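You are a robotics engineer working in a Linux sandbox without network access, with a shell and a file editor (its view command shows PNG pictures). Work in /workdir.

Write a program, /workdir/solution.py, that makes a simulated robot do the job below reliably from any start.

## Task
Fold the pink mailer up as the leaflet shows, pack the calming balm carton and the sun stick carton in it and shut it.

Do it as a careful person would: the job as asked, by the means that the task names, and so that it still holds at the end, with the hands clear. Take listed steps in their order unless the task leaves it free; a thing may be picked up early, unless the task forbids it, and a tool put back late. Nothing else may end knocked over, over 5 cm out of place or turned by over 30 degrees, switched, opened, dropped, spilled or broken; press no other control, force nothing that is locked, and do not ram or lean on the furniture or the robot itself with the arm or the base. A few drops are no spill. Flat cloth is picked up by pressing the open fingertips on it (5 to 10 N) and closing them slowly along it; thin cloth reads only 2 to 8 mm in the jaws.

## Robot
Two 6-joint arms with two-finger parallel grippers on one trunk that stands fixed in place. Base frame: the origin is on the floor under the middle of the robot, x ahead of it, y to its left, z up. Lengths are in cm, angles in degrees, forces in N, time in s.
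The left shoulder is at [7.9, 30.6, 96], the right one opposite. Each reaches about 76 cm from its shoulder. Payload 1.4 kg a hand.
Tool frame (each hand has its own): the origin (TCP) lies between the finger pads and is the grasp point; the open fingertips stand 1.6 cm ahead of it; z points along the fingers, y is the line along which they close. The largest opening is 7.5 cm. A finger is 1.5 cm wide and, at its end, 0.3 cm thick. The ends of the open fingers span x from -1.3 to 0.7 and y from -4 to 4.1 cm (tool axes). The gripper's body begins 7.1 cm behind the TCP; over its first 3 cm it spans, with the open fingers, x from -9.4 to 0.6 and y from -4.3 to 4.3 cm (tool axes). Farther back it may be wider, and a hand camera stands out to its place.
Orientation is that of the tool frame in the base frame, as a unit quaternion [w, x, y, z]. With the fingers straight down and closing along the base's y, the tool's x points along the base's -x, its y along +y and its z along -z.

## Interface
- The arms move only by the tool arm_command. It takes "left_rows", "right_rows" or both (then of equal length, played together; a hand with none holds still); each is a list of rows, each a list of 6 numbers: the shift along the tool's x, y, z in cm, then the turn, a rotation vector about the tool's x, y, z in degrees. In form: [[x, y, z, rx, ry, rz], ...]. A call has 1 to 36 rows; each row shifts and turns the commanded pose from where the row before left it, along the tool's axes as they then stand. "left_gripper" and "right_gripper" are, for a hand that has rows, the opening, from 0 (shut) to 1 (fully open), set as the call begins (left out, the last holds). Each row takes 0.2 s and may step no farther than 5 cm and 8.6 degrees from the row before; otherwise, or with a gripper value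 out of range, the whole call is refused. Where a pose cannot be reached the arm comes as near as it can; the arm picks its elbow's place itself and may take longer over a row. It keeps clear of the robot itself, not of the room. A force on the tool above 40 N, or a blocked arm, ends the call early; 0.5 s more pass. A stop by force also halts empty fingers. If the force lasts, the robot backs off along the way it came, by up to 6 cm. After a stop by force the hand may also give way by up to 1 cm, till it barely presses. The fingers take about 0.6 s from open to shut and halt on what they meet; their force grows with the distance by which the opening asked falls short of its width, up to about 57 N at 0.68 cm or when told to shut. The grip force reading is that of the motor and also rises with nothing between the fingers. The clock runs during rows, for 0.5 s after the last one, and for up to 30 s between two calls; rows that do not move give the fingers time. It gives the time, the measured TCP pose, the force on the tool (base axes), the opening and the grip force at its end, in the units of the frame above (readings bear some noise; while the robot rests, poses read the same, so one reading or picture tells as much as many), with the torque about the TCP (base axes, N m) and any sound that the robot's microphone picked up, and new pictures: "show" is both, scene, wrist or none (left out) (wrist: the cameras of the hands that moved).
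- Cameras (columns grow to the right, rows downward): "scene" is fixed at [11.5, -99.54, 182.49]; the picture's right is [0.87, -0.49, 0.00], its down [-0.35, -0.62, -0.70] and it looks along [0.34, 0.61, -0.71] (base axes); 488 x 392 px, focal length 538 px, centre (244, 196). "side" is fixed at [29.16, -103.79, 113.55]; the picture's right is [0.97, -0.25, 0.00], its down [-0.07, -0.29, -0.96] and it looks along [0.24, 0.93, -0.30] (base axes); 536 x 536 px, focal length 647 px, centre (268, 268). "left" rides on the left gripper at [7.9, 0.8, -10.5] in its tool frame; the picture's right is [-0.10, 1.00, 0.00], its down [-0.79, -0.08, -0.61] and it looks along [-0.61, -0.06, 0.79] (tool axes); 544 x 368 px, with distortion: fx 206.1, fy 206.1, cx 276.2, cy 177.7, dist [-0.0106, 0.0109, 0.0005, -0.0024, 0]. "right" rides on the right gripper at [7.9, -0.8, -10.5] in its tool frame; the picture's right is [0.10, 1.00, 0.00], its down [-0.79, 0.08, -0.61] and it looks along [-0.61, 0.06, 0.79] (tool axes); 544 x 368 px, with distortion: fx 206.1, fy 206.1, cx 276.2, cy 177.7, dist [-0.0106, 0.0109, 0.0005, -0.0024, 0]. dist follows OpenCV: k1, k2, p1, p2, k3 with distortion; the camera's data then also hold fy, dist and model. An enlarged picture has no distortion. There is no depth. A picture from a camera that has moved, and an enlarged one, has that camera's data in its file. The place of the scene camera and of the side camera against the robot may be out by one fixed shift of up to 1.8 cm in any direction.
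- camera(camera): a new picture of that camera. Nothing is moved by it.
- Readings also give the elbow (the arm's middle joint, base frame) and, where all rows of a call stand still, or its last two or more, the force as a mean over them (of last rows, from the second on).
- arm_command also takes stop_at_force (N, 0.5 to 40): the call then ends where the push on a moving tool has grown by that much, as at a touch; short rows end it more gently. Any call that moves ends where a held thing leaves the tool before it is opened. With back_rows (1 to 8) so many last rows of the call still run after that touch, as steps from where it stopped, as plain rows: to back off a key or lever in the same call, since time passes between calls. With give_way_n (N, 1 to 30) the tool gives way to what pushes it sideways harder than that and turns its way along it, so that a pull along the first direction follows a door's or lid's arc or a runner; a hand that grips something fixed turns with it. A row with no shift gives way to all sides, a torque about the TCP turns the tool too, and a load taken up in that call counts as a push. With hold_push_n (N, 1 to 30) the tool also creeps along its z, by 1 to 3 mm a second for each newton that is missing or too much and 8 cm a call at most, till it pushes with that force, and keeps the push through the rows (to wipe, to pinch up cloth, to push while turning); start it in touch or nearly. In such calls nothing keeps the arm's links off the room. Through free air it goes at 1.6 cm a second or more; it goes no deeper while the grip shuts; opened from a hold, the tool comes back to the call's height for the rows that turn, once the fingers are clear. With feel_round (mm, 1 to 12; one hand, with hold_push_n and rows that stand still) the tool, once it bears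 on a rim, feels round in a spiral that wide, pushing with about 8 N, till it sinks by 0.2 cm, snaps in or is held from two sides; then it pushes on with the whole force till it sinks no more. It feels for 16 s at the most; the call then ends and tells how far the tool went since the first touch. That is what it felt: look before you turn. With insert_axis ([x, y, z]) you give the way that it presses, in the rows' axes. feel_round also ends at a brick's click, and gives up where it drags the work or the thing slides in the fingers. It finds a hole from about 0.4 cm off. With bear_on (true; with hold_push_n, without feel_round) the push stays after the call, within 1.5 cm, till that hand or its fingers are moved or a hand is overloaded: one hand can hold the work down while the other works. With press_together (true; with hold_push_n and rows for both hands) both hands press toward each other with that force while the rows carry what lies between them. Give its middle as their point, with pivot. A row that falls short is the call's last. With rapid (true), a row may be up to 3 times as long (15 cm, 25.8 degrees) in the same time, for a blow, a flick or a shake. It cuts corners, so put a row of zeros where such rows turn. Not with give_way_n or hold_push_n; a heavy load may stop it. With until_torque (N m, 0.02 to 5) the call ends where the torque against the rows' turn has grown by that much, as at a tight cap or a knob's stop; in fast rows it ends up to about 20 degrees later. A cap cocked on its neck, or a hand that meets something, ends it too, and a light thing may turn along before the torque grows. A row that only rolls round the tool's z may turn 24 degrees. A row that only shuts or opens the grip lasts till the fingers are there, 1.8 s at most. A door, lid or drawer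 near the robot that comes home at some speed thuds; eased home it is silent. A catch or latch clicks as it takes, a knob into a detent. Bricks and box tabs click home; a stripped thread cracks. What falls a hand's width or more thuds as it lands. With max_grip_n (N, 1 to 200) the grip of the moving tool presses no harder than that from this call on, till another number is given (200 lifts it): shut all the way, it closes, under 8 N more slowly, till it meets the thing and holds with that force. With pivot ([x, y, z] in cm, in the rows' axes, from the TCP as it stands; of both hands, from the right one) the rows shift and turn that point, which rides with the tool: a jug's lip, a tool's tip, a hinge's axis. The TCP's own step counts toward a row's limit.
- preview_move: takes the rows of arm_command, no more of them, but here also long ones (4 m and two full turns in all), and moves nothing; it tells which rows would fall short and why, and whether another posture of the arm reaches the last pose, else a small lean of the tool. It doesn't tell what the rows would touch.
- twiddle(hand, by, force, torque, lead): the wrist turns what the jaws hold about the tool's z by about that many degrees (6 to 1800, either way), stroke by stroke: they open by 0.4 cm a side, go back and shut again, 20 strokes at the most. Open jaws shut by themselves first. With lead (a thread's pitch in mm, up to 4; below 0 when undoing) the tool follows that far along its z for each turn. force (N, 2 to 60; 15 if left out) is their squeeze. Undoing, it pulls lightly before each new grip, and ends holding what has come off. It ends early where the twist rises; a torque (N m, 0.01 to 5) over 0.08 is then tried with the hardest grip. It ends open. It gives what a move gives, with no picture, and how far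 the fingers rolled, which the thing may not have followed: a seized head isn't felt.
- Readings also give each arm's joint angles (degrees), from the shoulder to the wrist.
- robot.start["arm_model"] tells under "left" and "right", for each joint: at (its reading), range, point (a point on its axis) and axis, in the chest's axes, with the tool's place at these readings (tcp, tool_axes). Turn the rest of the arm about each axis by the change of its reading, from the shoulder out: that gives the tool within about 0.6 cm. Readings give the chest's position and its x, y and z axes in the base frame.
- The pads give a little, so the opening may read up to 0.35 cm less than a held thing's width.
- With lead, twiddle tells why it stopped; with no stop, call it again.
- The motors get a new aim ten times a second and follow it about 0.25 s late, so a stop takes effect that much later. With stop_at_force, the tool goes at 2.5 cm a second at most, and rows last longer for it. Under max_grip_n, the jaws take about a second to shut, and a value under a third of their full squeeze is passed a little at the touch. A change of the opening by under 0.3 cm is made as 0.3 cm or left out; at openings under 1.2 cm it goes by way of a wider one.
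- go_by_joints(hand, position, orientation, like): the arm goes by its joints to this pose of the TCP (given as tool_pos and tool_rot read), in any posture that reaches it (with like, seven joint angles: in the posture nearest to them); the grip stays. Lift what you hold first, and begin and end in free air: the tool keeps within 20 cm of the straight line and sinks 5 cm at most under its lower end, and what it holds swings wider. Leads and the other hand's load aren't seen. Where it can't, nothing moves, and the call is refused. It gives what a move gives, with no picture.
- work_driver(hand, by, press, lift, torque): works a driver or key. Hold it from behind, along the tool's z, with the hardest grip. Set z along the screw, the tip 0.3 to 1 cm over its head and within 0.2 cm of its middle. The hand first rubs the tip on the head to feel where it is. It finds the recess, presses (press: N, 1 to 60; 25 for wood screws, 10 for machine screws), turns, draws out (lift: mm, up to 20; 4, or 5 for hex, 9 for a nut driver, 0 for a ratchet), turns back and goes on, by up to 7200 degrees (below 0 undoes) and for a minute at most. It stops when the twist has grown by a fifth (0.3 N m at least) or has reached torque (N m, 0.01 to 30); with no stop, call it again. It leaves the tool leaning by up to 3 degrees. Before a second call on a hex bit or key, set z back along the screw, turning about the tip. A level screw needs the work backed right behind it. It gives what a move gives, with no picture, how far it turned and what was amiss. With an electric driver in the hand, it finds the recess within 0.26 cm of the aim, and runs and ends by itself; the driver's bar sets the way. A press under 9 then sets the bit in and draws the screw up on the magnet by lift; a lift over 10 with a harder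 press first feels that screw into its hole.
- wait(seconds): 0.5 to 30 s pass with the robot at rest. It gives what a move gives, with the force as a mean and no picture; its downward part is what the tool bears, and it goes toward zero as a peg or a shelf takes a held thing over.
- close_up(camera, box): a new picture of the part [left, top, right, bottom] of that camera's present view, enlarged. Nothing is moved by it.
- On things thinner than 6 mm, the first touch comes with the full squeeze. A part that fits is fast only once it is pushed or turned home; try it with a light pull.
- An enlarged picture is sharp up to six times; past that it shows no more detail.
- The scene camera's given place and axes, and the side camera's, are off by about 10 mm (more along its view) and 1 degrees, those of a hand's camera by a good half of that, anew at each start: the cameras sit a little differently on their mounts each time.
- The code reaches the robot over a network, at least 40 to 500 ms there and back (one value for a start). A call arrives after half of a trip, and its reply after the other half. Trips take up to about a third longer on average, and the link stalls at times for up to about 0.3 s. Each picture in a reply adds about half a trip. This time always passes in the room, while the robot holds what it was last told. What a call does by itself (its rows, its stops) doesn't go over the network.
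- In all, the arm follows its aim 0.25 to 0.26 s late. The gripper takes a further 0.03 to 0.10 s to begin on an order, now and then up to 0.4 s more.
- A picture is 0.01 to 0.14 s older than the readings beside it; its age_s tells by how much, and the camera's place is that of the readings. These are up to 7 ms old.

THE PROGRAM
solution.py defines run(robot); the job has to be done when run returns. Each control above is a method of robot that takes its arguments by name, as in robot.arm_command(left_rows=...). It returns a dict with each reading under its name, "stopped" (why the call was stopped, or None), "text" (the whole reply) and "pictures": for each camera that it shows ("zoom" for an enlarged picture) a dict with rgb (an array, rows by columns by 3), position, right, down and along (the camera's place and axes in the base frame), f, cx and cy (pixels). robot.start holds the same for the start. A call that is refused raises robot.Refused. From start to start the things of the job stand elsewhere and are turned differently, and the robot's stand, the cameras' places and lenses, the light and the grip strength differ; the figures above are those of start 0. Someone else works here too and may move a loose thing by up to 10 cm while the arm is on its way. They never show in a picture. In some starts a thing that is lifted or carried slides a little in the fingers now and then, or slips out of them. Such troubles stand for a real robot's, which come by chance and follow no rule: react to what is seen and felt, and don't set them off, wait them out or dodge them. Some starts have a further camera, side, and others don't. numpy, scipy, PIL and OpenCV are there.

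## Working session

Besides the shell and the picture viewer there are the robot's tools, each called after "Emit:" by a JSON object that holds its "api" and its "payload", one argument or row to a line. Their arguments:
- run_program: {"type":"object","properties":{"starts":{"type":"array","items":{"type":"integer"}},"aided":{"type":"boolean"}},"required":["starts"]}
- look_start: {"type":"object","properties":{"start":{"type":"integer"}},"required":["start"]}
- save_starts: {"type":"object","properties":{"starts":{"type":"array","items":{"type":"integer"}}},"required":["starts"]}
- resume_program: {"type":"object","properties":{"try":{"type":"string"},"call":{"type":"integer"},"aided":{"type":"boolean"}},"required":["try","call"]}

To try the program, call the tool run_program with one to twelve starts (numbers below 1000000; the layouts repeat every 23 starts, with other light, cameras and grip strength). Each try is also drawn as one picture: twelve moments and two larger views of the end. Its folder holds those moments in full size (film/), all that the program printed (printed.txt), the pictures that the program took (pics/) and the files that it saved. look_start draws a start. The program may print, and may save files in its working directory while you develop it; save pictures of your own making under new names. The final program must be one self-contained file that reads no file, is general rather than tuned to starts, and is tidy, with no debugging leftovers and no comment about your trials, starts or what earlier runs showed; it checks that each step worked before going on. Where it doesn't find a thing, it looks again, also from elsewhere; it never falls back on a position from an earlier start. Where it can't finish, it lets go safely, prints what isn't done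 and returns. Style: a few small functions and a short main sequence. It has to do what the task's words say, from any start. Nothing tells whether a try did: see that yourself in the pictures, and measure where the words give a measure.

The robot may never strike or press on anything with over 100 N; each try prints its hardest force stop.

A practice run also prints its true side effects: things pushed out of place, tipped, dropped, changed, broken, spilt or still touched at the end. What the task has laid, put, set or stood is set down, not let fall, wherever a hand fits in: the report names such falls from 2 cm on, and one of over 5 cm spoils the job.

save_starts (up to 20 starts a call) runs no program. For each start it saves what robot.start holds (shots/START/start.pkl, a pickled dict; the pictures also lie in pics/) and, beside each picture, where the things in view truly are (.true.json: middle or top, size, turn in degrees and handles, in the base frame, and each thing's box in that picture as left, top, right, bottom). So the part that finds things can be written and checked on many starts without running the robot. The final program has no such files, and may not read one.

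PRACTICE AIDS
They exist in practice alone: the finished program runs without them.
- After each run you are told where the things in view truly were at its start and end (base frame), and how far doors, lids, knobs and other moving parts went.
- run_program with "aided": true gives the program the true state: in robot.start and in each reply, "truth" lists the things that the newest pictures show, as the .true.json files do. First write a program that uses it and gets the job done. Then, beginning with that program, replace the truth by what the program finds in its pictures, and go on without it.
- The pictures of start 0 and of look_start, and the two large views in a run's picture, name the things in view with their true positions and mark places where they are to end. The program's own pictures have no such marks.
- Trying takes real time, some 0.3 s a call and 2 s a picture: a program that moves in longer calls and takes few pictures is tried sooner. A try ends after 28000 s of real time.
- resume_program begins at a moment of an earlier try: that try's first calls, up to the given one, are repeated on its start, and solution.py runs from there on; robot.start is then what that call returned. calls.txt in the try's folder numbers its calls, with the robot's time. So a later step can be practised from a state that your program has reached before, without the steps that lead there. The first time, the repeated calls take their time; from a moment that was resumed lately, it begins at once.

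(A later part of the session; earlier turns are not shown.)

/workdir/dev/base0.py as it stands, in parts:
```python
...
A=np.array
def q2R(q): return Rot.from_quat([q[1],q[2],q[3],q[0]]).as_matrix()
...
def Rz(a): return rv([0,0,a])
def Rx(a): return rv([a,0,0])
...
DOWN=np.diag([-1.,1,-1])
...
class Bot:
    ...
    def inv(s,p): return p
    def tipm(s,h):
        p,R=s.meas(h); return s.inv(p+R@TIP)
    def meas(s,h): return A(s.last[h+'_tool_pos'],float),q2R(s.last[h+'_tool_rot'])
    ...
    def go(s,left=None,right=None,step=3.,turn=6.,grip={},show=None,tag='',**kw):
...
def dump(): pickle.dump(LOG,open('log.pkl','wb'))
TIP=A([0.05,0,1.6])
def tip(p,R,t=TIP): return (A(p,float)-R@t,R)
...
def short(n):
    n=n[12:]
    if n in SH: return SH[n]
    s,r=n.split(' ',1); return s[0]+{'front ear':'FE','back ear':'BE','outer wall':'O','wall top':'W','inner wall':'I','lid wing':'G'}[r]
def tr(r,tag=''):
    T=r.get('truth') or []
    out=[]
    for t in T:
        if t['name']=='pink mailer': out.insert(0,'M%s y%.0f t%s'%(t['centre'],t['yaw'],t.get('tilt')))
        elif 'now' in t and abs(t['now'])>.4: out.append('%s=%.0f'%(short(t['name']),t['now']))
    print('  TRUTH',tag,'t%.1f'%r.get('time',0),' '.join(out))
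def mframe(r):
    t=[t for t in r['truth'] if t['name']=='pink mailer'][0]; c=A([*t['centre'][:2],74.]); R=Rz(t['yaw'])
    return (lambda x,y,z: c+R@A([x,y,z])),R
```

Emit:
{"api": "run_program", "payload": {
  "starts": [21],
  "aided": true
}}

```text
start 21: the program ran to its end; ended at 73 s after 37 calls; force stops 0; side effects: care box is still touched; picture: runs/007_start21/film.png
truly, at the start (base frame, cm): pink mailer middle [33.1, 8.2, 74.1], turned -102.0 degrees; calming balm carton middle [50.4, 34.7, 74.9], turned -177.0 degrees; pink mailer inside top [33.5, 8.1, 74.3], turned -102.0 degrees; sun stick carton middle [37.8, -24.7, 74.9], turned 82.0 degrees; pink mailer right wall top middle [29.8, -7.0, 74.1], turned to 0.0 degrees (shut 90.0, open 0.0); pink mailer right outer wall middle [30.6, -3.6, 74.1], turned to -0.0 degrees (shut 90.0, open 0.0); pink mailer right inner wall middle [29.1, -10.3, 74.1], turned to 0.0 degrees (shut 90.0, open 0.0); pink mailer right front ear middle [22.3, -0.7, 74.1], turned to -0.0 degrees (shut 90.0, open 0.0); pink mailer right back ear middle [39.2, -4.4, 74.1], turned to 0.0 degrees (shut 90.0, open 0.0); pink mailer front wall middle [24.6, 10.0, 74.1], turned to 0.0 degrees (shut 90.0, open 0.0); pink mailer back wall middle [41.7, 6.3, 74.1], turned to -0.0 degrees (shut 90.0, open 0.0); pink mailer right lid wing middle [48.1, -5.4, 74.1], turned to 0.0 degrees (shut 90.0, open 0.0); pink mailer lid middle [50.2, 4.4, 74.1], turned to -0.0 degrees (shut 90.0, open 0.0); pink mailer left front ear middle [27.0, 20.8, 74.1], turned to -0.0 degrees (shut 90.0, open 0.0); pink mailer left outer wall middle [35.7, 19.9, 74.1], turned to -0.0 degrees (shut 90.0, open 0.0); pink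 mailer left back ear middle [43.9, 17.1, 74.1], turned to 0.0 degrees (shut 90.0, open 0.0)
truly, at the end (base frame, cm): pink mailer middle [33.1, 8.2, 74.1], turned -102.0 degrees; calming balm carton middle [50.4, 34.7, 74.9], turned -177.0 degrees; pink mailer inside top [33.5, 8.1, 74.3], turned -102.0 degrees; sun stick carton middle [37.8, -24.7, 74.9], turned 82.0 degrees; pink mailer left outer wall middle [35.7, 19.9, 74.1], turned to 0.0 degrees (shut 90.0, open 0.0); pink mailer back wall middle [41.7, 6.3, 74.1], turned to 0.0 degrees (shut 90.0, open 0.0); pink mailer front wall middle [24.6, 10.0, 74.1], turned to 0.0 degrees (shut 90.0, open 0.0); pink mailer left back ear middle [43.9, 17.0, 74.1], turned to 0.0 degrees (shut 90.0, open 0.0); pink mailer left front ear middle [27.0, 20.7, 74.1], turned to 0.0 degrees (shut 90.0, open 0.0); pink mailer left wall top middle [36.4, 23.3, 74.1], turned to -0.0 degrees (shut 90.0, open 0.0); pink mailer right inner wall middle [29.1, -10.3, 74.3], turned to 1.0 degrees (shut 90.0, open 0.0); pink mailer left inner wall middle [37.2, 26.6, 74.1], turned to 0.0 degrees (shut 90.0, open 0.0); pink mailer right outer wall middle [30.6, -3.6, 74.1], turned to -0.0 degrees (shut 90.0, open 0.0); pink mailer right wall top middle [29.8, -7.0, 74.2], turned to 0.8 degrees (shut 90.0, open 0.0); pink mailer right back ear middle [39.2, -4.4, 74.1], turned to -0.0 degrees (shut 90.0, open 0.0); pink mailer lid middle [50.2, 4.4, 74.1], turned to -0.0 degrees (shut 90.0, open 0.0)
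truly, parts that move: pink mailer right wall top turns from 90 (shut) to 0 (open) degrees: 0 at the start, 0 to 2.8 on the way, 0.8 at the end; pink mailer right outer wall turns from 90 (shut) to 0 (open) degrees: -0 at the start, -0 to 4.2 on the way, -0 at the end; pink mailer right inner wall turns from 90 (shut) to 0 (open) degrees: 0 at the start, 0 to 2.5 on the way, 1 at the end; pink mailer right front ear turns from 90 (shut) to 0 (open) degrees: -0 at the start, -0 to -0 on the way, 0 at the end; pink mailer right back ear turns from 90 (shut) to 0 (open) degrees: 0 at the start, 0 to 0 on the way, -0 at the end; pink mailer front wall turns from 90 (shut) to 0 (open) degrees: 0 at the start, 0 to 0 on the way, 0 at the end; pink mailer back wall turns from 90 (shut) to 0 (open) degrees: -0 at the start, -0 to -0 on the way, 0 at the end; pink mailer right lid wing turns from 90 (shut) to 0 (open) degrees: 0 at the start, 0 to 0 on the way, 0 at the end
v touch r c [23.    0.   -0.04] m [22.97  0.04  0.11] a0.5 F [-0.1, 0.8, 0.9] w 0.0
in r c [21.5  -0.   -0.04] m [21.97  0.08  0.12] a0.7 F [-0.1, -2.0, 1.6] w 0.0
in r c [20.5  -0.   -0.04] m [21.73 -0.03  0.1 ] a2.2 F [-0.3, -6.5, 2.2] w 0.0
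  TRUTH  t15.3 M[33.1, 8.2, 74.1] y-102 t0
up r c [20.5  -0.    2.06] m [21.64 -0.02  1.62] a2.2 F [0.2, -1.9, -1.2] w 0.0
  TRUTH  t17.6 M[33.1, 8.2, 74.1] y-102 t0 rI=2 rW=3 rO=4
t20 touch r c [23. -0. -0.] m [22.94 -0.01  0.14] a0.4 F [-1.3, -2.1, 3.5] w 0.0
in r c [21.5  0.  -0. ] m [22.01 -0.1   0.16] a0.8 F [-0.6, -1.0, 2.6] w 0.0
in r c [20.5 -0.  -0. ] m [21.7  -0.11  0.18] a2.3 F [-1.1, -4.2, 6.1] w 0.0
  TRUTH  t27.7 M[33.1, 8.2, 74.1] y-102 t0 rI=1 rW=1
up r c [20.5 -0.   2.1] m [21.64 -0.13  1.37] a2.3 F [0.5, -1.3, 0.2] w 0.0
  TRUTH  t29.9 M[33.1, 8.2, 74.1] y-102 t0 rI=2 rW=2 rO=4
t45 touch r c [23.   -0.    3.33] m [23.1  -0.06  7.2 ] a0.6 F [-1.6, 0.6, -0.1] w 0.0
in r c [21.5   0.    3.33] m [21.61 -0.14  7.43] a0.2 F [0.1, -1.4, 0.0] w 0.0
in r c [20.5  -0.    3.33] m [20.73 -0.19  7.41] a0.3 F [-1.0, -0.1, 0.8] w 0.0
  TRUTH  t39.8 M[33.1, 8.2, 74.1] y-102 t0 rI=1 rW=1
up r c [20.5  -0.    5.43] m [20.57 -0.18  9.32] a0.2 F [-1.2, -0.8, -0.1] w 0.0
  TRUTH  t42.0 M[33.1, 8.2, 74.1] y-102 t0 rI=1 rW=1
n0 touch r c [23.   -0.    3.72] m [23.19  0.07  7.74] a11.6 F [-1.1, 0.3, -0.4] w 0.0
in r c [21.5   0.    3.72] m [23.04  0.15  7.81] a11.9 F [-0.7, -0.6, -0.5] w 0.0
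in r c [20.5  -0.    3.72] m [22.7   0.24  8.07] a12.2 F [-0.7, 0.0, -0.3] w 0.0
  TRUTH  t55.2 M[33.1, 8.2, 74.1] y-102 t0 rI=1 rW=1
up r c [20.5  -0.    5.82] m [22.9   0.12  9.82] a12.1 F [0.3, 0.0, -0.2] w 0.0
  TRUTH  t57.4 M[33.1, 8.2, 74.1] y-102 t0 rI=1 rW=1
n30 touch r c [23.    0.    3.57] m [25.13  0.66  7.51] a11.6 F [1.6, -1.0, -2.0] w 0.0
in r c [21.5  -0.    3.57] m [23.61  0.42  7.77] a11.7 F [0.5, -0.4, 0.0] w 0.0
in r c [20.5  -0.    3.57] m [22.68  0.18  7.85] a11.7 F [0.5, -1.4, 0.1] w 0.0
  TRUTH  t69.1 M[33.1, 8.2, 74.1] y-102 t0 rI=1 rW=1
up r c [20.5  -0.    5.67] m [22.75  0.01  9.83] a11.7 F [0.3, -0.4, -0.9] w 0.0
  TRUTH  t71.3 M[33.1, 8.2, 74.1] y-102 t0 rI=1 rW=1
```

```bash
cd /workdir
cat >> dev/base0.py <<'E'
def ik(h,p,R):
    s=1 if h=='left' else -1
    W=A(p)-R@A([4.4,0,16.6])-A([6,30*s,96.]); az=np.arctan2(W[1],W[0]); L=Rz(-np.degrees(az))@R
    z=L[:,2]; q5=np.degrees(np.arcsin(np.clip(z[1],-1,1))); ph=np.arctan2(z[0],z[2])%(2*np.pi)
    n=A([np.cos(ph),0,-np.sin(ph)]); q6=np.degrees(np.arctan2(np.cross(n,L[:,0])@z,n@L[:,0]))
    r=np.hypot(W[0],W[1])-2-7.4*np.sin(ph); u=W[2]-7.4*np.cos(ph); d=np.hypot(r,u)
    c=(d*d-26.4**2-25.22**2)/(2*26.4*25.22); e=np.arccos(np.clip(c,-1,1))
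    q2=np.degrees(np.arctan2(r,u)-np.arctan2(25.22*np.sin(e),26.4+25.22*np.cos(e))); q3=np.degrees(e)+13.76
    return A([np.degrees(az),q2,q3,np.degrees(ph)-q2-q3,q5,q6,51.62-d])
def look(b,tag,cam='scene'):
    r=b.r.camera(camera=cam); r.setdefault('time',b.last['time']); tr(r,tag); return r
E
cat > dev/t.py <<'E'
exec(open('dev/base0.py').read())
for tag,c,r in pickle.load(open('runs/007_start21/log.pkl','rb'))[::6]:
    for h in('left','right'): print(h,ik(h,r[h+'_tool_pos'],q2R(r[h+'_tool_rot'])),r[h+'_joint angles'])
print(r['text'][:300])
for tag,c,r in pickle.load(open('runs/007_start21/log.pkl','rb')):
    t=[l for l in r['text'].split('\n') if not l.startswith(('left','right','chest','time'))]
    if t: print(tag,t)
E
python3 dev/t.py 2>&1 | cut -c1-400 | tail -22
cat > dev/e3.py <<'E'
def run(robot):
    b=Bot(robot); M,Rm=mframe(robot.start); b.inv=lambda p:(p-M(0,0,0))@Rm
    F=Rm@Rz(90)   # x toward lid, y toward left side
    RL=F@Rz(-30)@Rx(-15)@DOWN
    b.go(left=[tip(M(-3,0,5),RL)],grip={'left':0})
    b.go(left=[tip(M(-3,0,-1.5),RL)],step=1)
    RR=F@DOWN; y=8.2
    b.go(right=[tip(M(15,y,4),RR)],grip={'right':0})
    b.go(right=[tip(M(15,y,1),RR),tip(M(15,y,-.6),RR)],step=.5)
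    z0=b.tipm('right')[2]
    b.go(right=[tip(M(15,y,z0-.1),RR)],step=.5,tag='touch')
    b.go(right=[tip(M(12.8,y,z0-.1),RR)],step=.3,tag='in')
    def arc(a,r=4.2): return tip(M(8.48+r*np.cos(np.radians(a)),y,z0+r*np.sin(np.radians(a))),RR)
    r=b.go(right=[arc(a) for a in range(5,31,5)],step=.5,tag='30',show='wrist'); tr(r)
    r=b.go(right=[tip(M(15.5,y,2),RR)],step=.5,show='wrist'); tr(r)
    for a in (60,90,120,140):
        r=b.go(right=[tip(M(14,y,.5),RR),tip(M(12,y,1.2),RR)]*(a==60)+[arc(k,3.5) for k in range(a-30,a+1,10)],step=.7,tag=str(a),show='wrist'); tr(r)
        r=b.go(right=[arc(k,3.5) for k in range(a-10,max(a-80,5),-10)],step=1,show='wrist'); tr(r)
        if a in(90,140):
            for w in (5,20): robot.wait(seconds=w); look(b,'wait%d'%w)
    dump()
E
cat dev/base0.py dev/e3.py > solution.py
```

```text
left [-28.11  42.72 100.6   40.29 -14.33  14.29  14.12] [28.1, 42.7, 0.0, 100.6, 40.4, 75.6, -14.2]
right [ 31.62  30.75 121.97  28.9   -1.36  43.23  21.34] [31.7, 30.6, 0.0, 122.1, 28.9, 91.4, 43.4]
left [-28.06  42.71 100.61  40.28 -14.45  14.24  14.12] [28.1, 42.7, 0.0, 100.5, 40.4, 75.6, -14.2]
right [ 20.94  24.46 137.64   7.51  16.48  34.44  27.32] [21.0, 24.3, 0.0, 137.7, 7.5, 73.5, 34.4]
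left [-28.07  42.81 100.44  40.46 -14.46  14.24  14.07] [28.1, 42.8, 0.0, 100.5, 40.5, 75.5, -14.2]
right [  5.3   11.64 146.77   5.19  41.92  23.78  31.01] [5.2, 11.6, 0.0, 146.8, 5.3, 48.0, 23.7]
left [-28.01  42.8  100.48  40.41 -14.57  14.16  14.08] [28.0, 42.8, 0.0, 100.4, 40.5, 75.5, -14.2]
right [ 25.35   9.62 143.19  21.57   1.66 117.22  29.55] [25.4, 9.5, 0.0, 143.2, 21.6, 88.4, 117.3]
left [-28.02  42.82 100.47  40.4  -14.57  14.14  14.08] [28.0, 42.8, 0.0, 100.4, 40.5, 75.5, -14.1]
right [ -0.9    7.06 149.19  18.78  33.47  91.35  32.02] [-1.0, 7.0, 0.0, 149.2, 18.9, 56.5, 91.3]
left [-28.02  42.82 100.47  40.4  -14.57  14.14  14.08] [28.0, 42.9, 0.0, 100.3, 40.6, 75.4, -14.1]
right [ -3.92   1.7  147.09  28.89  33.9   87.64  31.14] [-4.0, 1.7, 0.0, 147.0, 29.0, 56.1, 87.5]
time: 72.9
left_tool_pos: [34.2, 11.44, 75.9]
left_tool_rot: [-0.047, 0.353, 0.927, -0.122]
left_ft_force: [0.7, 0.9, 10.2]
left_moment: [0.01, 0.01, -0.05]
left_grip_width: 0.0
left_finger_force: 38.7
left_joint angles: [28.0, 42.9, 0.0, 100.3, 40.6, 75.4, -14.1]
left_elbow: [23.59, 20.6, 115.39]
r
```

Emit:
{"api": "run_program", "payload": {
  "starts": [21],
  "aided": true
}}

```text
start 21: the program ran to its end; ended at 92 s after 24 calls; force stops 0; side effects: care box is still touched; picture: runs/008_start21/film.png
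truly, at the start (base frame, cm): pink mailer middle [33.1, 8.2, 74.1], turned -102.0 degrees; calming balm carton middle [50.4, 34.7, 74.9], turned -177.0 degrees; pink mailer inside top [33.5, 8.1, 74.3], turned -102.0 degrees; sun stick carton middle [37.8, -24.7, 74.9], turned 82.0 degrees; pink mailer right wall top middle [29.8, -7.0, 74.1], turned to 0.0 degrees (shut 90.0, open 0.0); pink mailer right outer wall middle [30.6, -3.6, 74.1], turned to -0.0 degrees (shut 90.0, open 0.0); pink mailer right inner wall middle [29.1, -10.3, 74.1], turned to 0.0 degrees (shut 90.0, open 0.0); pink mailer right front ear middle [22.3, -0.7, 74.1], turned to -0.0 degrees (shut 90.0, open 0.0); pink mailer right back ear middle [39.2, -4.4, 74.1], turned to 0.0 degrees (shut 90.0, open 0.0); pink mailer front wall middle [24.6, 10.0, 74.1], turned to 0.0 degrees (shut 90.0, open 0.0); pink mailer back wall middle [41.7, 6.3, 74.1], turned to -0.0 degrees (shut 90.0, open 0.0); pink mailer right lid wing middle [48.1, -5.4, 74.1], turned to 0.0 degrees (shut 90.0, open 0.0); pink mailer lid middle [50.2, 4.4, 74.1], turned to -0.0 degrees (shut 90.0, open 0.0); pink mailer left front ear middle [27.0, 20.8, 74.1], turned to -0.0 degrees (shut 90.0, open 0.0); pink mailer left outer wall middle [35.7, 19.9, 74.1], turned to -0.0 degrees (shut 90.0, open 0.0); pink mailer left back ear middle [43.9, 17.1, 74.1], turned to 0.0 degrees (shut 90.0, open 0.0)
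truly, at the end (base frame, cm): pink mailer middle [33.1, 8.2, 74.1], turned -102.0 degrees; calming balm carton middle [50.4, 34.7, 74.9], turned -177.0 degrees; pink mailer inside top [33.5, 8.1, 74.3], turned -102.0 degrees; sun stick carton middle [37.8, -24.7, 74.9], turned 82.0 degrees; pink mailer right back ear middle [39.2, -4.4, 74.2], turned to 0.9 degrees (shut 90.0, open 0.0); pink mailer left outer wall middle [35.7, 19.9, 74.1], turned to 0.0 degrees (shut 90.0, open 0.0); pink mailer back wall middle [41.7, 6.3, 74.1], turned to 0.0 degrees (shut 90.0, open 0.0); pink mailer right outer wall middle [30.6, -3.6, 74.1], turned to -0.0 degrees (shut 90.0, open 0.0); pink mailer right lid wing middle [48.1, -5.4, 74.1], turned to 0.0 degrees (shut 90.0, open 0.0); pink mailer front wall middle [24.6, 10.0, 74.1], turned to 0.0 degrees (shut 90.0, open 0.0); pink mailer right wall top middle [29.8, -7.0, 74.1], turned to -0.0 degrees (shut 90.0, open 0.0); pink mailer left back ear middle [43.9, 17.0, 74.1], turned to 0.0 degrees (shut 90.0, open 0.0); pink mailer left front ear middle [27.0, 20.7, 74.1], turned to 0.0 degrees (shut 90.0, open 0.0); pink mailer left wall top middle [36.4, 23.3, 74.1], turned to -0.0 degrees (shut 90.0, open 0.0); pink mailer right inner wall middle [29.1, -10.3, 74.1], turned to 0.0 degrees (shut 90.0, open 0.0); pink mailer lid middle [50.2, 4.4, 74.1], turned to -0.0 degrees (shut 90.0, open 0.0)
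truly, parts that move: pink mailer right wall top turns from 90 (shut) to 0 (open) degrees: 0 at the start, 0 to 0 on the way, -0 at the end; pink mailer right outer wall turns from 90 (shut) to 0 (open) degrees: -0 at the start, -0 to -0 on the way, -0 at the end; pink mailer right inner wall turns from 90 (shut) to 0 (open) degrees: 0 at the start, 0 to 0 on the way, 0 at the end; pink mailer right front ear turns from 90 (shut) to 0 (open) degrees: -0 at the start, -0 to -0 on the way, -0 at the end; pink mailer right back ear turns from 90 (shut) to 0 (open) degrees: 0 at the start, 0 to 0.9 on the way, 0.9 at the end; pink mailer front wall turns from 90 (shut) to 0 (open) degrees: 0 at the start, 0 to 0 on the way, 0 at the end; pink mailer back wall turns from 90 (shut) to 0 (open) degrees: -0 at the start, -0 to -0 on the way, 0 at the end; pink mailer right lid wing turns from 90 (shut) to 0 (open) degrees: 0 at the start, 0 to 0 on the way, 0 at the end
touch r c [15.    8.2  -0.01] m [14.91  8.09  0.11] a0.3 F [-1.7, -2.7, 1.0] w 0.0
in r c [12.8   8.2  -0.01] m [13.61  8.31  0.16] a1.3 F [-1.1, -2.5, 1.5] w 0.0
30 r c [12.12  8.2   2.19] m [12.63  8.24  1.64] a1.3 F [-0.5, -1.2, -0.9] w 0.0
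  TRUTH  t16.2 M[33.1, 8.2, 74.1] y-102 t0 rBE=1
  TRUTH  t18.4 M[33.1, 8.2, 74.1] y-102 t0 rBE=1
60 r c [10.23  8.2   3.12] m [10.35  8.62  3.18] a1.1 F [-0.9, -0.9, -0.2] w 0.0
  TRUTH  t21.8 M[33.1, 8.2, 74.1] y-102 t0 rBE=1
  TRUTH  t23.6 M[33.1, 8.2, 74.1] y-102 t0 rBE=1
90 r c [8.48 8.2  3.59] m [8.59 8.51 3.65] a1.0 F [-1.0, -1.1, -0.4] w 0.0
  TRUTH  t26.1 M[33.1, 8.2, 74.1] y-102 t0 rBE=1
  TRUTH  t28.4 M[33.1, 8.2, 74.1] y-102 t0 rBE=1
  TRUTH wait5 t28.4 M[33.1, 8.2, 74.1] y-102 t0 rBE=1
  TRUTH wait20 t28.4 M[33.1, 8.2, 74.1] y-102 t0 rBE=1
120 r c [6.73 8.2  3.12] m [6.94 8.61 3.14] a0.9 F [-3.3, -2.6, 0.6] w 0.0
  TRUTH  t57.9 M[33.1, 8.2, 74.1] y-102 t0 rBE=1
  TRUTH  t60.1 M[33.1, 8.2, 74.1] y-102 t0 rBE=1
140 r c [5.8  8.2  2.34] m [6.24 8.51 2.55] a0.9 F [-1.3, -1.6, -0.6] w 0.0
  TRUTH  t62.5 M[33.1, 8.2, 74.1] y-102 t0 rBE=1
  TRUTH  t64.7 M[33.1, 8.2, 74.1] y-102 t0 rBE=1
  TRUTH wait5 t64.7 M[33.1, 8.2, 74.1] y-102 t0 rBE=1
  TRUTH wait20 t64.7 M[33.1, 8.2, 74.1] y-102 t0 rBE=1
```

```bash
cd /workdir; cat > dev/e3.py <<'E'
def run(robot):
    b=Bot(robot); M,Rm=mframe(robot.start); b.inv=lambda p:(p-M(0,0,0))@Rm
    F=Rm@Rz(90)   # x toward lid, y toward left side
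    RL=F@Rz(-30)@Rx(-15)@DOWN
    b.go(left=[tip(M(-3,0,5),RL)],grip={'left':0})
    b.go(left=[tip(M(-3,0,-2),RL)],step=1)
    y=8.2
    for t,push,st in ((0,1.5,.3),(0,2.2,.3),(0,1.5,1),(12,.9,.3),(12,1.5,.3),(25,.9,.3),(25,1.5,.3),(25,2.2,.3),(35,1.5,.3)):
        RR=F@Rx(t)@DOWN
        b.go(right=[tip(M(15,y,3),RR)],grip={'right':0})
        b.go(right=[tip(M(15,y,1),RR),tip(M(15,y,-.6),RR)],step=.5)
        z0=b.tipm('right')[2]
        b.go(right=[tip(M(15,y,z0-.1),RR),tip(M(13.7-push,y,z0-.1),RR)],step=.3,tag='t%d p%.1f s%.1f'%(t,push,st))
        r=b.go(right=[tip(M(13.6-push,y,z0+1.4),RR)],step=st,tag='  up',show='wrist'); tr(r)
        r=b.go(right=[tip(M(15.5,y,z0+1.4),RR)],step=1,show='wrist'); tr(r)
        b.go(right=[tip(M(15,y,3),RR),tip(M(12,y,3),RR),tip(M(12,y,-.5),RR),tip(M(12,y,3),RR)],step=1.5)
    look(b,'end')
    dump()
E
cat dev/base0.py dev/e3.py > solution.py
```

```text
(no output)
```

Emit:
{"api": "run_program", "payload": {
  "starts": [21],
  "aided": true
}}

```text
start 21: the program ran to its end; ended at 123 s after 57 calls; force stops 0; side effects: care box is still touched; picture: runs/009_start21/film.png
truly, at the start (base frame, cm): pink mailer middle [33.1, 8.2, 74.1], turned -102.0 degrees; calming balm carton middle [50.4, 34.7, 74.9], turned -177.0 degrees; pink mailer inside top [33.5, 8.1, 74.3], turned -102.0 degrees; sun stick carton middle [37.8, -24.7, 74.9], turned 82.0 degrees; pink mailer right wall top middle [29.8, -7.0, 74.1], turned to 0.0 degrees (shut 90.0, open 0.0); pink mailer right outer wall middle [30.6, -3.6, 74.1], turned to -0.0 degrees (shut 90.0, open 0.0); pink mailer right inner wall middle [29.1, -10.3, 74.1], turned to 0.0 degrees (shut 90.0, open 0.0); pink mailer right front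 ear middle [22.3, -0.7, 74.1], turned to -0.0 degrees (shut 90.0, open 0.0); pink mailer right back ear middle [39.2, -4.4, 74.1], turned to 0.0 degrees (shut 90.0, open 0.0); pink mailer front wall middle [24.6, 10.0, 74.1], turned to 0.0 degrees (shut 90.0, open 0.0); pink mailer back wall middle [41.7, 6.3, 74.1], turned to -0.0 degrees (shut 90.0, open 0.0); pink mailer right lid wing middle [48.1, -5.4, 74.1], turned to 0.0 degrees (shut 90.0, open 0.0); pink mailer lid middle [50.2, 4.4, 74.1], turned to -0.0 degrees (shut 90.0, open 0.0); pink mailer left front ear middle [27.0, 20.8, 74.1], turned to -0.0 degrees (shut 90.0, open 0.0); pink mailer left outer wall middle [35.7, 19.9, 74.1], turned to -0.0 degrees (shut 90.0, open 0.0); pink mailer left back ear middle [43.9, 17.1, 74.1], turned to 0.0 degrees (shut 90.0, open 0.0)
truly, at the end (base frame, cm): pink mailer middle [33.1, 8.2, 74.1], turned -102.0 degrees; calming balm carton middle [50.4, 34.7, 74.9], turned -177.0 degrees; pink mailer inside top [33.5, 8.1, 74.3], turned -102.0 degrees; sun stick carton middle [37.8, -24.7, 74.9], turned 82.0 degrees; pink mailer right back ear middle [39.2, -4.4, 74.1], turned to -0.0 degrees (shut 90.0, open 0.0); pink mailer left outer wall middle [35.7, 19.9, 74.1], turned to 0.0 degrees (shut 90.0, open 0.0); pink mailer right outer wall middle [30.6, -3.6, 74.1], turned to -0.0 degrees (shut 90.0, open 0.0); pink mailer back wall middle [41.7, 6.3, 74.1], turned to -0.0 degrees (shut 90.0, open 0.0); pink mailer right wall top middle [29.8, -7.0, 74.1], turned to -0.0 degrees (shut 90.0, open 0.0); pink mailer front wall middle [24.6, 10.0, 74.2], turned to 0.0 degrees (shut 90.0, open 0.0); pink mailer right lid wing middle [48.1, -5.4, 74.2], turned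 to 0.0 degrees (shut 90.0, open 0.0); pink mailer right inner wall middle [29.1, -10.3, 74.1], turned to 0.0 degrees (shut 90.0, open 0.0); pink mailer left back ear middle [43.9, 17.1, 74.2], turned to 0.0 degrees (shut 90.0, open 0.0); pink mailer left wall top middle [36.4, 23.3, 74.1], turned to -0.0 degrees (shut 90.0, open 0.0); pink mailer left front ear middle [27.0, 20.7, 74.2], turned to 0.0 degrees (shut 90.0, open 0.0); pink mailer left inner wall middle [37.1, 26.6, 74.1], turned to -0.0 degrees (shut 90.0, open 0.0)
truly, parts that move: pink mailer right wall top turns from 90 (shut) to 0 (open) degrees: 0 at the start, 0 to 0 on the way, -0 at the end; pink mailer right outer wall turns from 90 (shut) to 0 (open) degrees: -0 at the start, -0 to -0 on the way, -0 at the end; pink mailer right inner wall turns from 90 (shut) to 0 (open) degrees: 0 at the start, 0 to 0 on the way, 0 at the end; pink mailer right front ear turns from 90 (shut) to 0 (open) degrees: -0 at the start, -0 to -0 on the way, 0 at the end; pink mailer right back ear turns from 90 (shut) to 0 (open) degrees: 0 at the start, 0 to 6.4 on the way, -0 at the end; pink mailer front wall turns from 90 (shut) to 0 (open) degrees: 0 at the start, 0 to 0 on the way, 0 at the end; pink mailer back wall turns from 90 (shut) to 0 (open) degrees: -0 at the start, -0 to -0 on the way, -0 at the end; pink mailer right lid wing turns from 90 (shut) to 0 (open) degrees: 0 at the start, 0 to 0 on the way, 0 at the end
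t0 p1.5 s0.3 r c [12.2   8.2   0.02] m [13.55  8.37  0.16] a2.1 F [-1.6, -3.1, 0.2] w 0.0
  up r c [12.1   8.2   1.52] m [13.55  8.37  0.88] a2.6 F [0.3, -2.5, -2.1] w 0.0
  TRUTH  t15.8 M[33.1, 8.2, 74.1] y-102 t0 rBE=6
  TRUTH  t17.4 M[33.1, 8.2, 74.1] y-102 t0
t0 p2.2 s0.3 r c [11.5   8.2   0.03] m [13.5   8.51  0.15] a3.6 F [-1.0, -3.5, 0.7] w 0.0
  up r c [11.4   8.2   1.53] m [13.48  8.54  0.81] a4.0 F [0.7, -3.7, -0.2] w 0.0
  TRUTH  t29.0 M[33.1, 8.2, 74.1] y-102 t0 rBE=6
  TRUTH  t30.8 M[33.1, 8.2, 74.1] y-102 t0 rBE=1
t0 p1.5 s1.0 r c [12.2   8.2  -0.02] m [13.53  8.43  0.16] a2.2 F [-1.0, -4.0, 1.6] w 0.0
  up r c [12.1   8.2   1.48] m [13.58  8.4   0.67] a2.7 F [-2.4, -2.8, -1.3] w 0.0
  TRUTH  t41.0 M[33.1, 8.2, 74.1] y-102 t0 rBE=5
  TRUTH  t42.6 M[33.1, 8.2, 74.1] y-102 t0
t12 p0.9 s0.3 r c [12.8   8.2   0.01] m [13.53  8.35  0.18] a1.1 F [-0.4, -1.5, 0.6] w 0.0
  up r c [12.7   8.2   1.51] m [13.1   8.07  0.97] a1.2 F [-0.9, -0.5, -1.8] w 0.0
  TRUTH  t53.6 M[33.1, 8.2, 74.1] y-102 t0 rBE=1
  TRUTH  t55.0 M[33.1, 8.2, 74.1] y-102 t0 rBE=1
t12 p1.5 s0.3 r c [12.2   8.2   0.02] m [13.5   8.29  0.18] a1.9 F [-0.9, -4.2, 1.9] w 0.0
  up r c [12.1   8.2   1.52] m [13.47  8.22  0.64] a2.3 F [-1.7, -3.7, -0.6] w 0.0
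  TRUTH  t66.3 M[33.1, 8.2, 74.1] y-102 t0 rBE=4
  TRUTH  t67.9 M[33.1, 8.2, 74.1] y-102 t0 rBE=1
t25 p0.9 s0.3 r c [12.8   8.2   0.09] m [13.53  8.22  0.25] a1.3 F [-1.2, -2.9, 1.9] w 0.0
  up r c [12.7   8.2   1.59] m [13.1   8.19  1.07] a1.0 F [2.0, -0.2, -2.5] w 0.0
  TRUTH  t79.1 M[33.1, 8.2, 74.1] y-102 t0
  TRUTH  t80.5 M[33.1, 8.2, 74.1] y-102 t0
t25 p1.5 s0.3 r c [12.2   8.2   0.07] m [13.49  8.18  0.22] a2.1 F [-2.1, -5.4, 4.9] w 0.0
  up r c [12.1   8.2   1.57] m [12.97  7.73  0.72] a2.4 F [0.0, 0.4, -0.2] w 0.0
  TRUTH  t91.5 M[33.1, 8.2, 74.1] y-102 t0
  TRUTH  t93.1 M[33.1, 8.2, 74.1] y-102 t0
t25 p2.2 s0.3 r c [11.5   8.2   0.08] m [13.46  8.19  0.25] a3.2 F [-2.2, -6.8, 6.0] w 0.0
  up r c [11.4   8.2   1.58] m [13.46  7.7   0.35] a4.2 F [-0.1, -4.2, -0.6] w 0.0
  TRUTH  t104.7 M[33.1, 8.2, 74.1] y-102 t0
  TRUTH  t106.5 M[33.1, 8.2, 74.1] y-102 t0
t35 p1.5 s0.3 r c [12.2   8.2   0.09] m [13.5   8.2   0.28] a1.3 F [-3.1, -8.0, 5.6] w 0.0
  up r c [12.1   8.2   1.59] m [12.77  7.99  0.99] a1.4 F [0.5, -0.3, 1.1] w 0.0
  TRUTH  t117.9 M[33.1, 8.2, 74.1] y-102 t0
  TRUTH  t119.6 M[33.1, 8.2, 74.1] y-102 t0
  TRUTH end t122.2 M[33.1, 8.2, 74.1] y-102 t0
```

```bash
cd /workdir
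cat > dev/e3.py <<'E'
def run(robot):
    b=Bot(robot); M,Rm=mframe(robot.start); b.inv=lambda p:(p-M(0,0,0))@Rm
    F=Rm@Rz(90)   # x toward lid, y toward left side
    RL=F@Rz(-30)@Rx(-15)@DOWN
    b.go(left=[tip(M(-3,0,5),RL)],grip={'left':0})
    b.go(left=[tip(M(-3,0,-2),RL)],step=1)
    RR=F@DOWN; y=8.2
    b.go(right=[tip(M(15,y,4),RR)],grip={'right':0})
    b.go(right=[tip(M(15,y,1),RR),tip(M(15,y,-.6),RR)],step=.5)
    z0=b.tipm('right')[2]
    b.go(right=[tip(M(15,y,z0-.1),RR),tip(M(11.7,y,z0-.1),RR)],step=.3)
    r=b.go(right=[tip(M(11.5,y,2.2),RR),tip(M(10.8,y,3.5),RR)],step=.4,tag='30',show='wrist'); tr(r)
    r=b.go(right=[tip(M(10.3,y,2.2),RR)],step=.4,tag='under',show='wrist'); tr(r)
    r=b.go(right=[tip(M(14.5,y,.6),RR)],step=.7,show='wrist'); tr(r)
    def arc(a,r=4.2): return tip(M(8.48+r*np.cos(np.radians(a))+.4*np.sin(np.radians(a)),y,z0+r*np.sin(np.radians(a))),RR)
    for a,a0 in ((70,10),(90,30),(120,50),(140,60),(160,80)):
        r=b.go(right=[arc(k,3.8) for k in range(a0,a+1,10)],step=.7,tag=str(a),show='wrist'); tr(r)
        r=b.go(right=[arc(k,3.8) for k in range(a-10,a0-1,-10)],step=1,show='wrist'); tr(r)
        if a in(90,160):
            for w in (5,20): robot.wait(seconds=w); look(b,'wait%d'%w,'right')
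    dump()
E
cat dev/base0.py dev/e3.py > solution.py
```

```text
(no output)
```

Emit:
{"api": "run_program", "payload": {
  "starts": [21],
  "aided": true
}}

```text
start 21: the program ran to its end; ended at 99 s after 26 calls; force stops 0; side effects: care box is still touched; picture: runs/010_start21/film.png
truly, at the start (base frame, cm): pink mailer middle [33.1, 8.2, 74.1], turned -102.0 degrees; calming balm carton middle [50.4, 34.7, 74.9], turned -177.0 degrees; pink mailer inside top [33.5, 8.1, 74.3], turned -102.0 degrees; sun stick carton middle [37.8, -24.7, 74.9], turned 82.0 degrees; pink mailer right wall top middle [29.8, -7.0, 74.1], turned to 0.0 degrees (shut 90.0, open 0.0); pink mailer right outer wall middle [30.6, -3.6, 74.1], turned to -0.0 degrees (shut 90.0, open 0.0); pink mailer right inner wall middle [29.1, -10.3, 74.1], turned to 0.0 degrees (shut 90.0, open 0.0); pink mailer right front ear middle [22.3, -0.7, 74.1], turned to -0.0 degrees (shut 90.0, open 0.0); pink mailer right back ear middle [39.2, -4.4, 74.1], turned to 0.0 degrees (shut 90.0, open 0.0); pink mailer front wall middle [24.6, 10.0, 74.1], turned to 0.0 degrees (shut 90.0, open 0.0); pink mailer back wall middle [41.7, 6.3, 74.1], turned to -0.0 degrees (shut 90.0, open 0.0); pink mailer right lid wing middle [48.1, -5.4, 74.1], turned to 0.0 degrees (shut 90.0, open 0.0); pink mailer lid middle [50.2, 4.4, 74.1], turned to -0.0 degrees (shut 90.0, open 0.0); pink mailer left front ear middle [27.0, 20.8, 74.1], turned to -0.0 degrees (shut 90.0, open 0.0); pink mailer left outer wall middle [35.7, 19.9, 74.1], turned to -0.0 degrees (shut 90.0, open 0.0); pink mailer left back ear middle [43.9, 17.1, 74.1], turned to 0.0 degrees (shut 90.0, open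 0.0)
truly, at the end (base frame, cm): pink mailer middle [33.1, 8.1, 74.1], turned -102.0 degrees; calming balm carton middle [50.4, 34.7, 74.9], turned -177.0 degrees; pink mailer inside top [33.5, 8.1, 74.3], turned -102.0 degrees; sun stick carton middle [37.8, -24.7, 74.9], turned 82.0 degrees; pink mailer right back ear middle [39.2, -4.4, 74.2], turned to 0.0 degrees (shut 90.0, open 0.0); pink mailer left outer wall middle [35.7, 19.9, 74.1], turned to 0.0 degrees (shut 90.0, open 0.0); pink mailer back wall middle [41.7, 6.3, 74.1], turned to 0.0 degrees (shut 90.0, open 0.0); pink mailer front wall middle [24.6, 10.0, 74.1], turned to 0.0 degrees (shut 90.0, open 0.0); pink mailer right outer wall middle [30.6, -3.6, 74.1], turned to -0.0 degrees (shut 90.0, open 0.0); pink mailer right lid wing middle [48.1, -5.4, 74.1], turned to -0.0 degrees (shut 90.0, open 0.0); pink mailer left back ear middle [43.9, 17.0, 74.1], turned to 0.0 degrees (shut 90.0, open 0.0); pink mailer right wall top middle [29.8, -7.0, 74.1], turned to -0.0 degrees (shut 90.0, open 0.0); pink mailer left wall top middle [36.4, 23.3, 74.1], turned to -0.0 degrees (shut 90.0, open 0.0); pink mailer left front ear middle [27.0, 20.7, 74.1], turned to 0.0 degrees (shut 90.0, open 0.0); pink mailer right inner wall middle [29.1, -10.3, 74.1], turned to 0.0 degrees (shut 90.0, open 0.0); pink mailer lid middle [50.2, 4.4, 74.1], turned to -0.0 degrees (shut 90.0, open 0.0)
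truly, parts that move: pink mailer right wall top turns from 90 (shut) to 0 (open) degrees: 0 at the start, 0 to 0 on the way, -0 at the end; pink mailer right outer wall turns from 90 (shut) to 0 (open) degrees: -0 at the start, -0 to -0 on the way, -0 at the end; pink mailer right inner wall turns from 90 (shut) to 0 (open) degrees: 0 at the start, 0 to 0 on the way, 0 at the end; pink mailer right front ear turns from 90 (shut) to 0 (open) degrees: -0 at the start, -0 to -0 on the way, -0 at the end; pink mailer right back ear turns from 90 (shut) to 0 (open) degrees: 0 at the start, 0 to 0 on the way, 0 at the end; pink mailer front wall turns from 90 (shut) to 0 (open) degrees: 0 at the start, 0 to 0 on the way, 0 at the end; pink mailer back wall turns from 90 (shut) to 0 (open) degrees: -0 at the start, -0 to -0 on the way, 0 at the end; pink mailer right lid wing turns from 90 (shut) to 0 (open) degrees: 0 at the start, 0 to 0 on the way, -0 at the end
30 r c [10.8  8.2  3.5] m [11.18  8.53  3.07] a1.1 F [2.0, 0.4, -0.8] w 0.0
  TRUTH  t17.0 M[33.1, 8.2, 74.1] y-102 t0
under r c [10.3  8.2  2.2] m [10.83  8.43  2.37] a1.1 F [-0.8, -1.4, 0.9] w 0.0
  TRUTH  t18.6 M[33.1, 8.2, 74.1] y-102 t0
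  TRUTH  t20.8 M[33.1, 8.2, 74.1] y-102 t0
70 r c [10.16  8.2   3.66] m [10.27  8.67  3.85] a1.2 F [-0.8, 0.2, -0.1] w 0.0
  TRUTH  t23.6 M[33.1, 8.2, 74.1] y-102 t0
  TRUTH  t25.6 M[33.1, 8.2, 74.1] y-102 t0
90 r c [8.88 8.2  3.89] m [9.12 8.48 4.01] a0.9 F [-3.3, -2.2, 0.1] w 0.0
  TRUTH  t28.0 M[33.1, 8.2, 74.1] y-102 t0
  TRUTH  t30.1 M[33.1, 8.2, 74.1] y-102 t0
  TRUTH wait5 t30.1 M[33.1, 8.2, 74.1] y-102 t0
  TRUTH wait20 t30.1 M[33.1, 8.2, 74.1] y-102 t0
120 r c [6.93 8.2  3.38] m [7.08 8.64 3.55] a0.9 F [-1.6, 0.0, 0.4] w 0.0
  TRUTH  t59.7 M[33.1, 8.2, 74.1] y-102 t0
  TRUTH  t61.9 M[33.1, 8.2, 74.1] y-102 t0
140 r c [5.83 8.2  2.53] m [5.96 8.56 2.72] a0.8 F [-1.5, -1.9, 0.2] w 0.0
  TRUTH  t64.5 M[33.1, 8.2, 74.1] y-102 t0
  TRUTH  t66.9 M[33.1, 8.2, 74.1] y-102 t0
160 r c [5.05 8.2  1.39] m [5.8  8.62 2.69] a0.9 F [-0.5, -1.1, 0.4] w 0.0
  TRUTH  t69.5 M[33.1, 8.2, 74.1] y-102 t0
  TRUTH  t71.9 M[33.1, 8.2, 74.1] y-102 t0
  TRUTH wait5 t71.9 M[33.1, 8.2, 74.1] y-102 t0
  TRUTH wait20 t71.9 M[33.1, 8.1, 74.1] y-102 t0
```

```bash
cd /workdir; cat > dev/t.py <<'E'
exec(open('dev/base0.py').read())
import sys
Rm=Rz(-102); c0=A([33.1,8.2,74])
for tag,c,r in pickle.load(open(sys.argv[1]+'/log.pkl','rb'))[int(sys.argv[2]):int(sys.argv[3])]:
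    h='right'; print(tag,(c[h][0]+c[h][1]@TIP-c0)@Rm,(A(r[h+'_tool_pos'])+q2R(r[h+'_tool_rot'])@TIP-c0)@Rm,r[h+'_ft_force'],[l for l in r['text'].split('\n') if not l.startswith(('left_','right_','chest','time','left j','right j'))][:1] if tag=='160' else '')
E
python3 dev/t.py runs/010_start21 2 7;python3 dev/t.py runs/010_start21 16 17; python3 dev/t.py runs/009_start21 2 6
```

```text
 [15.   8.2  4. ] [15.12  8.07  4.28] [-2.0, -1.4, 0.2] 
 [15.   8.2 -0.6] [14.91  8.23  0.09] [-2.1, -1.5, 5.4] 
 [11.7   8.2  -0.01] [13.54  8.27  0.19] [-0.5, -3.3, 1.2] 
30 [10.8  8.2  3.5] [11.18  8.53  3.07] [2.0, 0.4, -0.8] 
under [10.3  8.2  2.2] [10.83  8.43  2.37] [-0.8, -1.4, 0.9] 
160 [5.05 8.2  1.39] [5.8  8.62 2.69] [-0.5, -1.1, 0.4] ['right hand out of reach, approached as far as the arm can: row 9 (row 9: the arm would meet the other arm; short by 0.5 cm and 0.0 degrees)']
 [15.   8.2  3. ] [15.02  8.09  3.25] [-1.4, -1.4, 0.5] 
 [15.   8.2 -0.6] [14.9   8.29  0.12] [1.6, 0.9, 4.9] 
t0 p1.5 s0.3 [12.2   8.2   0.02] [13.55  8.37  0.16] [-1.6, -3.1, 0.2] 
  up [12.1   8.2   1.52] [13.55  8.37  0.88] [0.3, -2.5, -2.1] 
```

```bash
cd /workdir; cat >> dev/base0.py <<'E'
def ang(r,n):
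    for t in r.get('truth') or []:
        if 'now' in t and short(t['name'])==n: return t['now']
E
cat > dev/e3.py <<'E'
def run(robot):
    b=Bot(robot); M,Rm=mframe(robot.start); b.inv=lambda p:(p-M(0,0,0))@Rm
    F=Rm@Rz(90)   # x toward lid, y toward left side
    RL=F@Rz(-30)@Rx(-20)@DOWN
    b.go(left=[tip(M(-6,0,5),RL)],grip={'left':0})
    b.go(left=[tip(M(-6,0,-2),RL)],step=1)
    y=8.2
    for face,tilts in (('outer',(-5,0,6)),('inner',(3,8,15)),('narrow',(0,6))):
      for t in tilts:
        RR=F@Rx(t)@(Rz(90) if face=='narrow' else np.eye(3))@DOWN
        T={'outer':TIP,'inner':A([.05,-3.9,1.6]),'narrow':A([.45,0,1.6])}[face]
        g=lambda x,z:tip(M(x,y,z),RR,T)
        b.go(right=[g(15,3)],grip={'right':float(face=='inner')})
        b.go(right=[g(15,1),g(15,-.6)],step=.5)
        p,R=b.meas('right'); z0=b.inv(p+R@T)[2]; out=[]
        for dz,push in ((-.1,1.5),(-.1,2.5),(-.4,1.5),(-.4,2.5)):
            b.go(right=[g(14.6,1),g(14.6,z0+dz),g(13.7-push,z0+dz)],step=.4)
            p,R=b.meas('right'); m=b.inv(p+R@T)
            r=b.go(right=[g(13.6-push,z0+1.6)],step=.4,show='wrist')
            out.append('(%.2f %.2f)%s'%(m[0],m[2]-z0,ang(r,'rBE')))
            b.go(right=[g(15,2.5)]+[g(12,2.5),g(12,-.3),g(12,2)]*int((ang(r,'rBE') or 0)>3),step=1.5)
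        print(face,t,'z0 %.2f'%z0,*out)
    dump()
E
cat dev/base0.py dev/e3.py > solution.py; cat > dev/t.py <<'E'
exec(open('dev/base0.py').read())
F=Rz(-12)
for s in (90,-90): R=F@Rz(s)@DOWN; print(ik('right',A([38,-8,76]),R),R[:,0])
E
python3 dev/t.py
```

```text
[ 38.63  46.73  91.02  42.26   0.   -39.37  11.29] [-0.21 -0.98  0.  ]
[ 29.65  35.93 111.38  32.69   0.   131.65  17.61] [0.21 0.98 0.  ]
```

```bash
cd /workdir; sed -i "s/,('narrow',(0,6))):/):/" dev/e3.py; cat dev/base0.py dev/e3.py > solution.py
```

```text
(no output)
```

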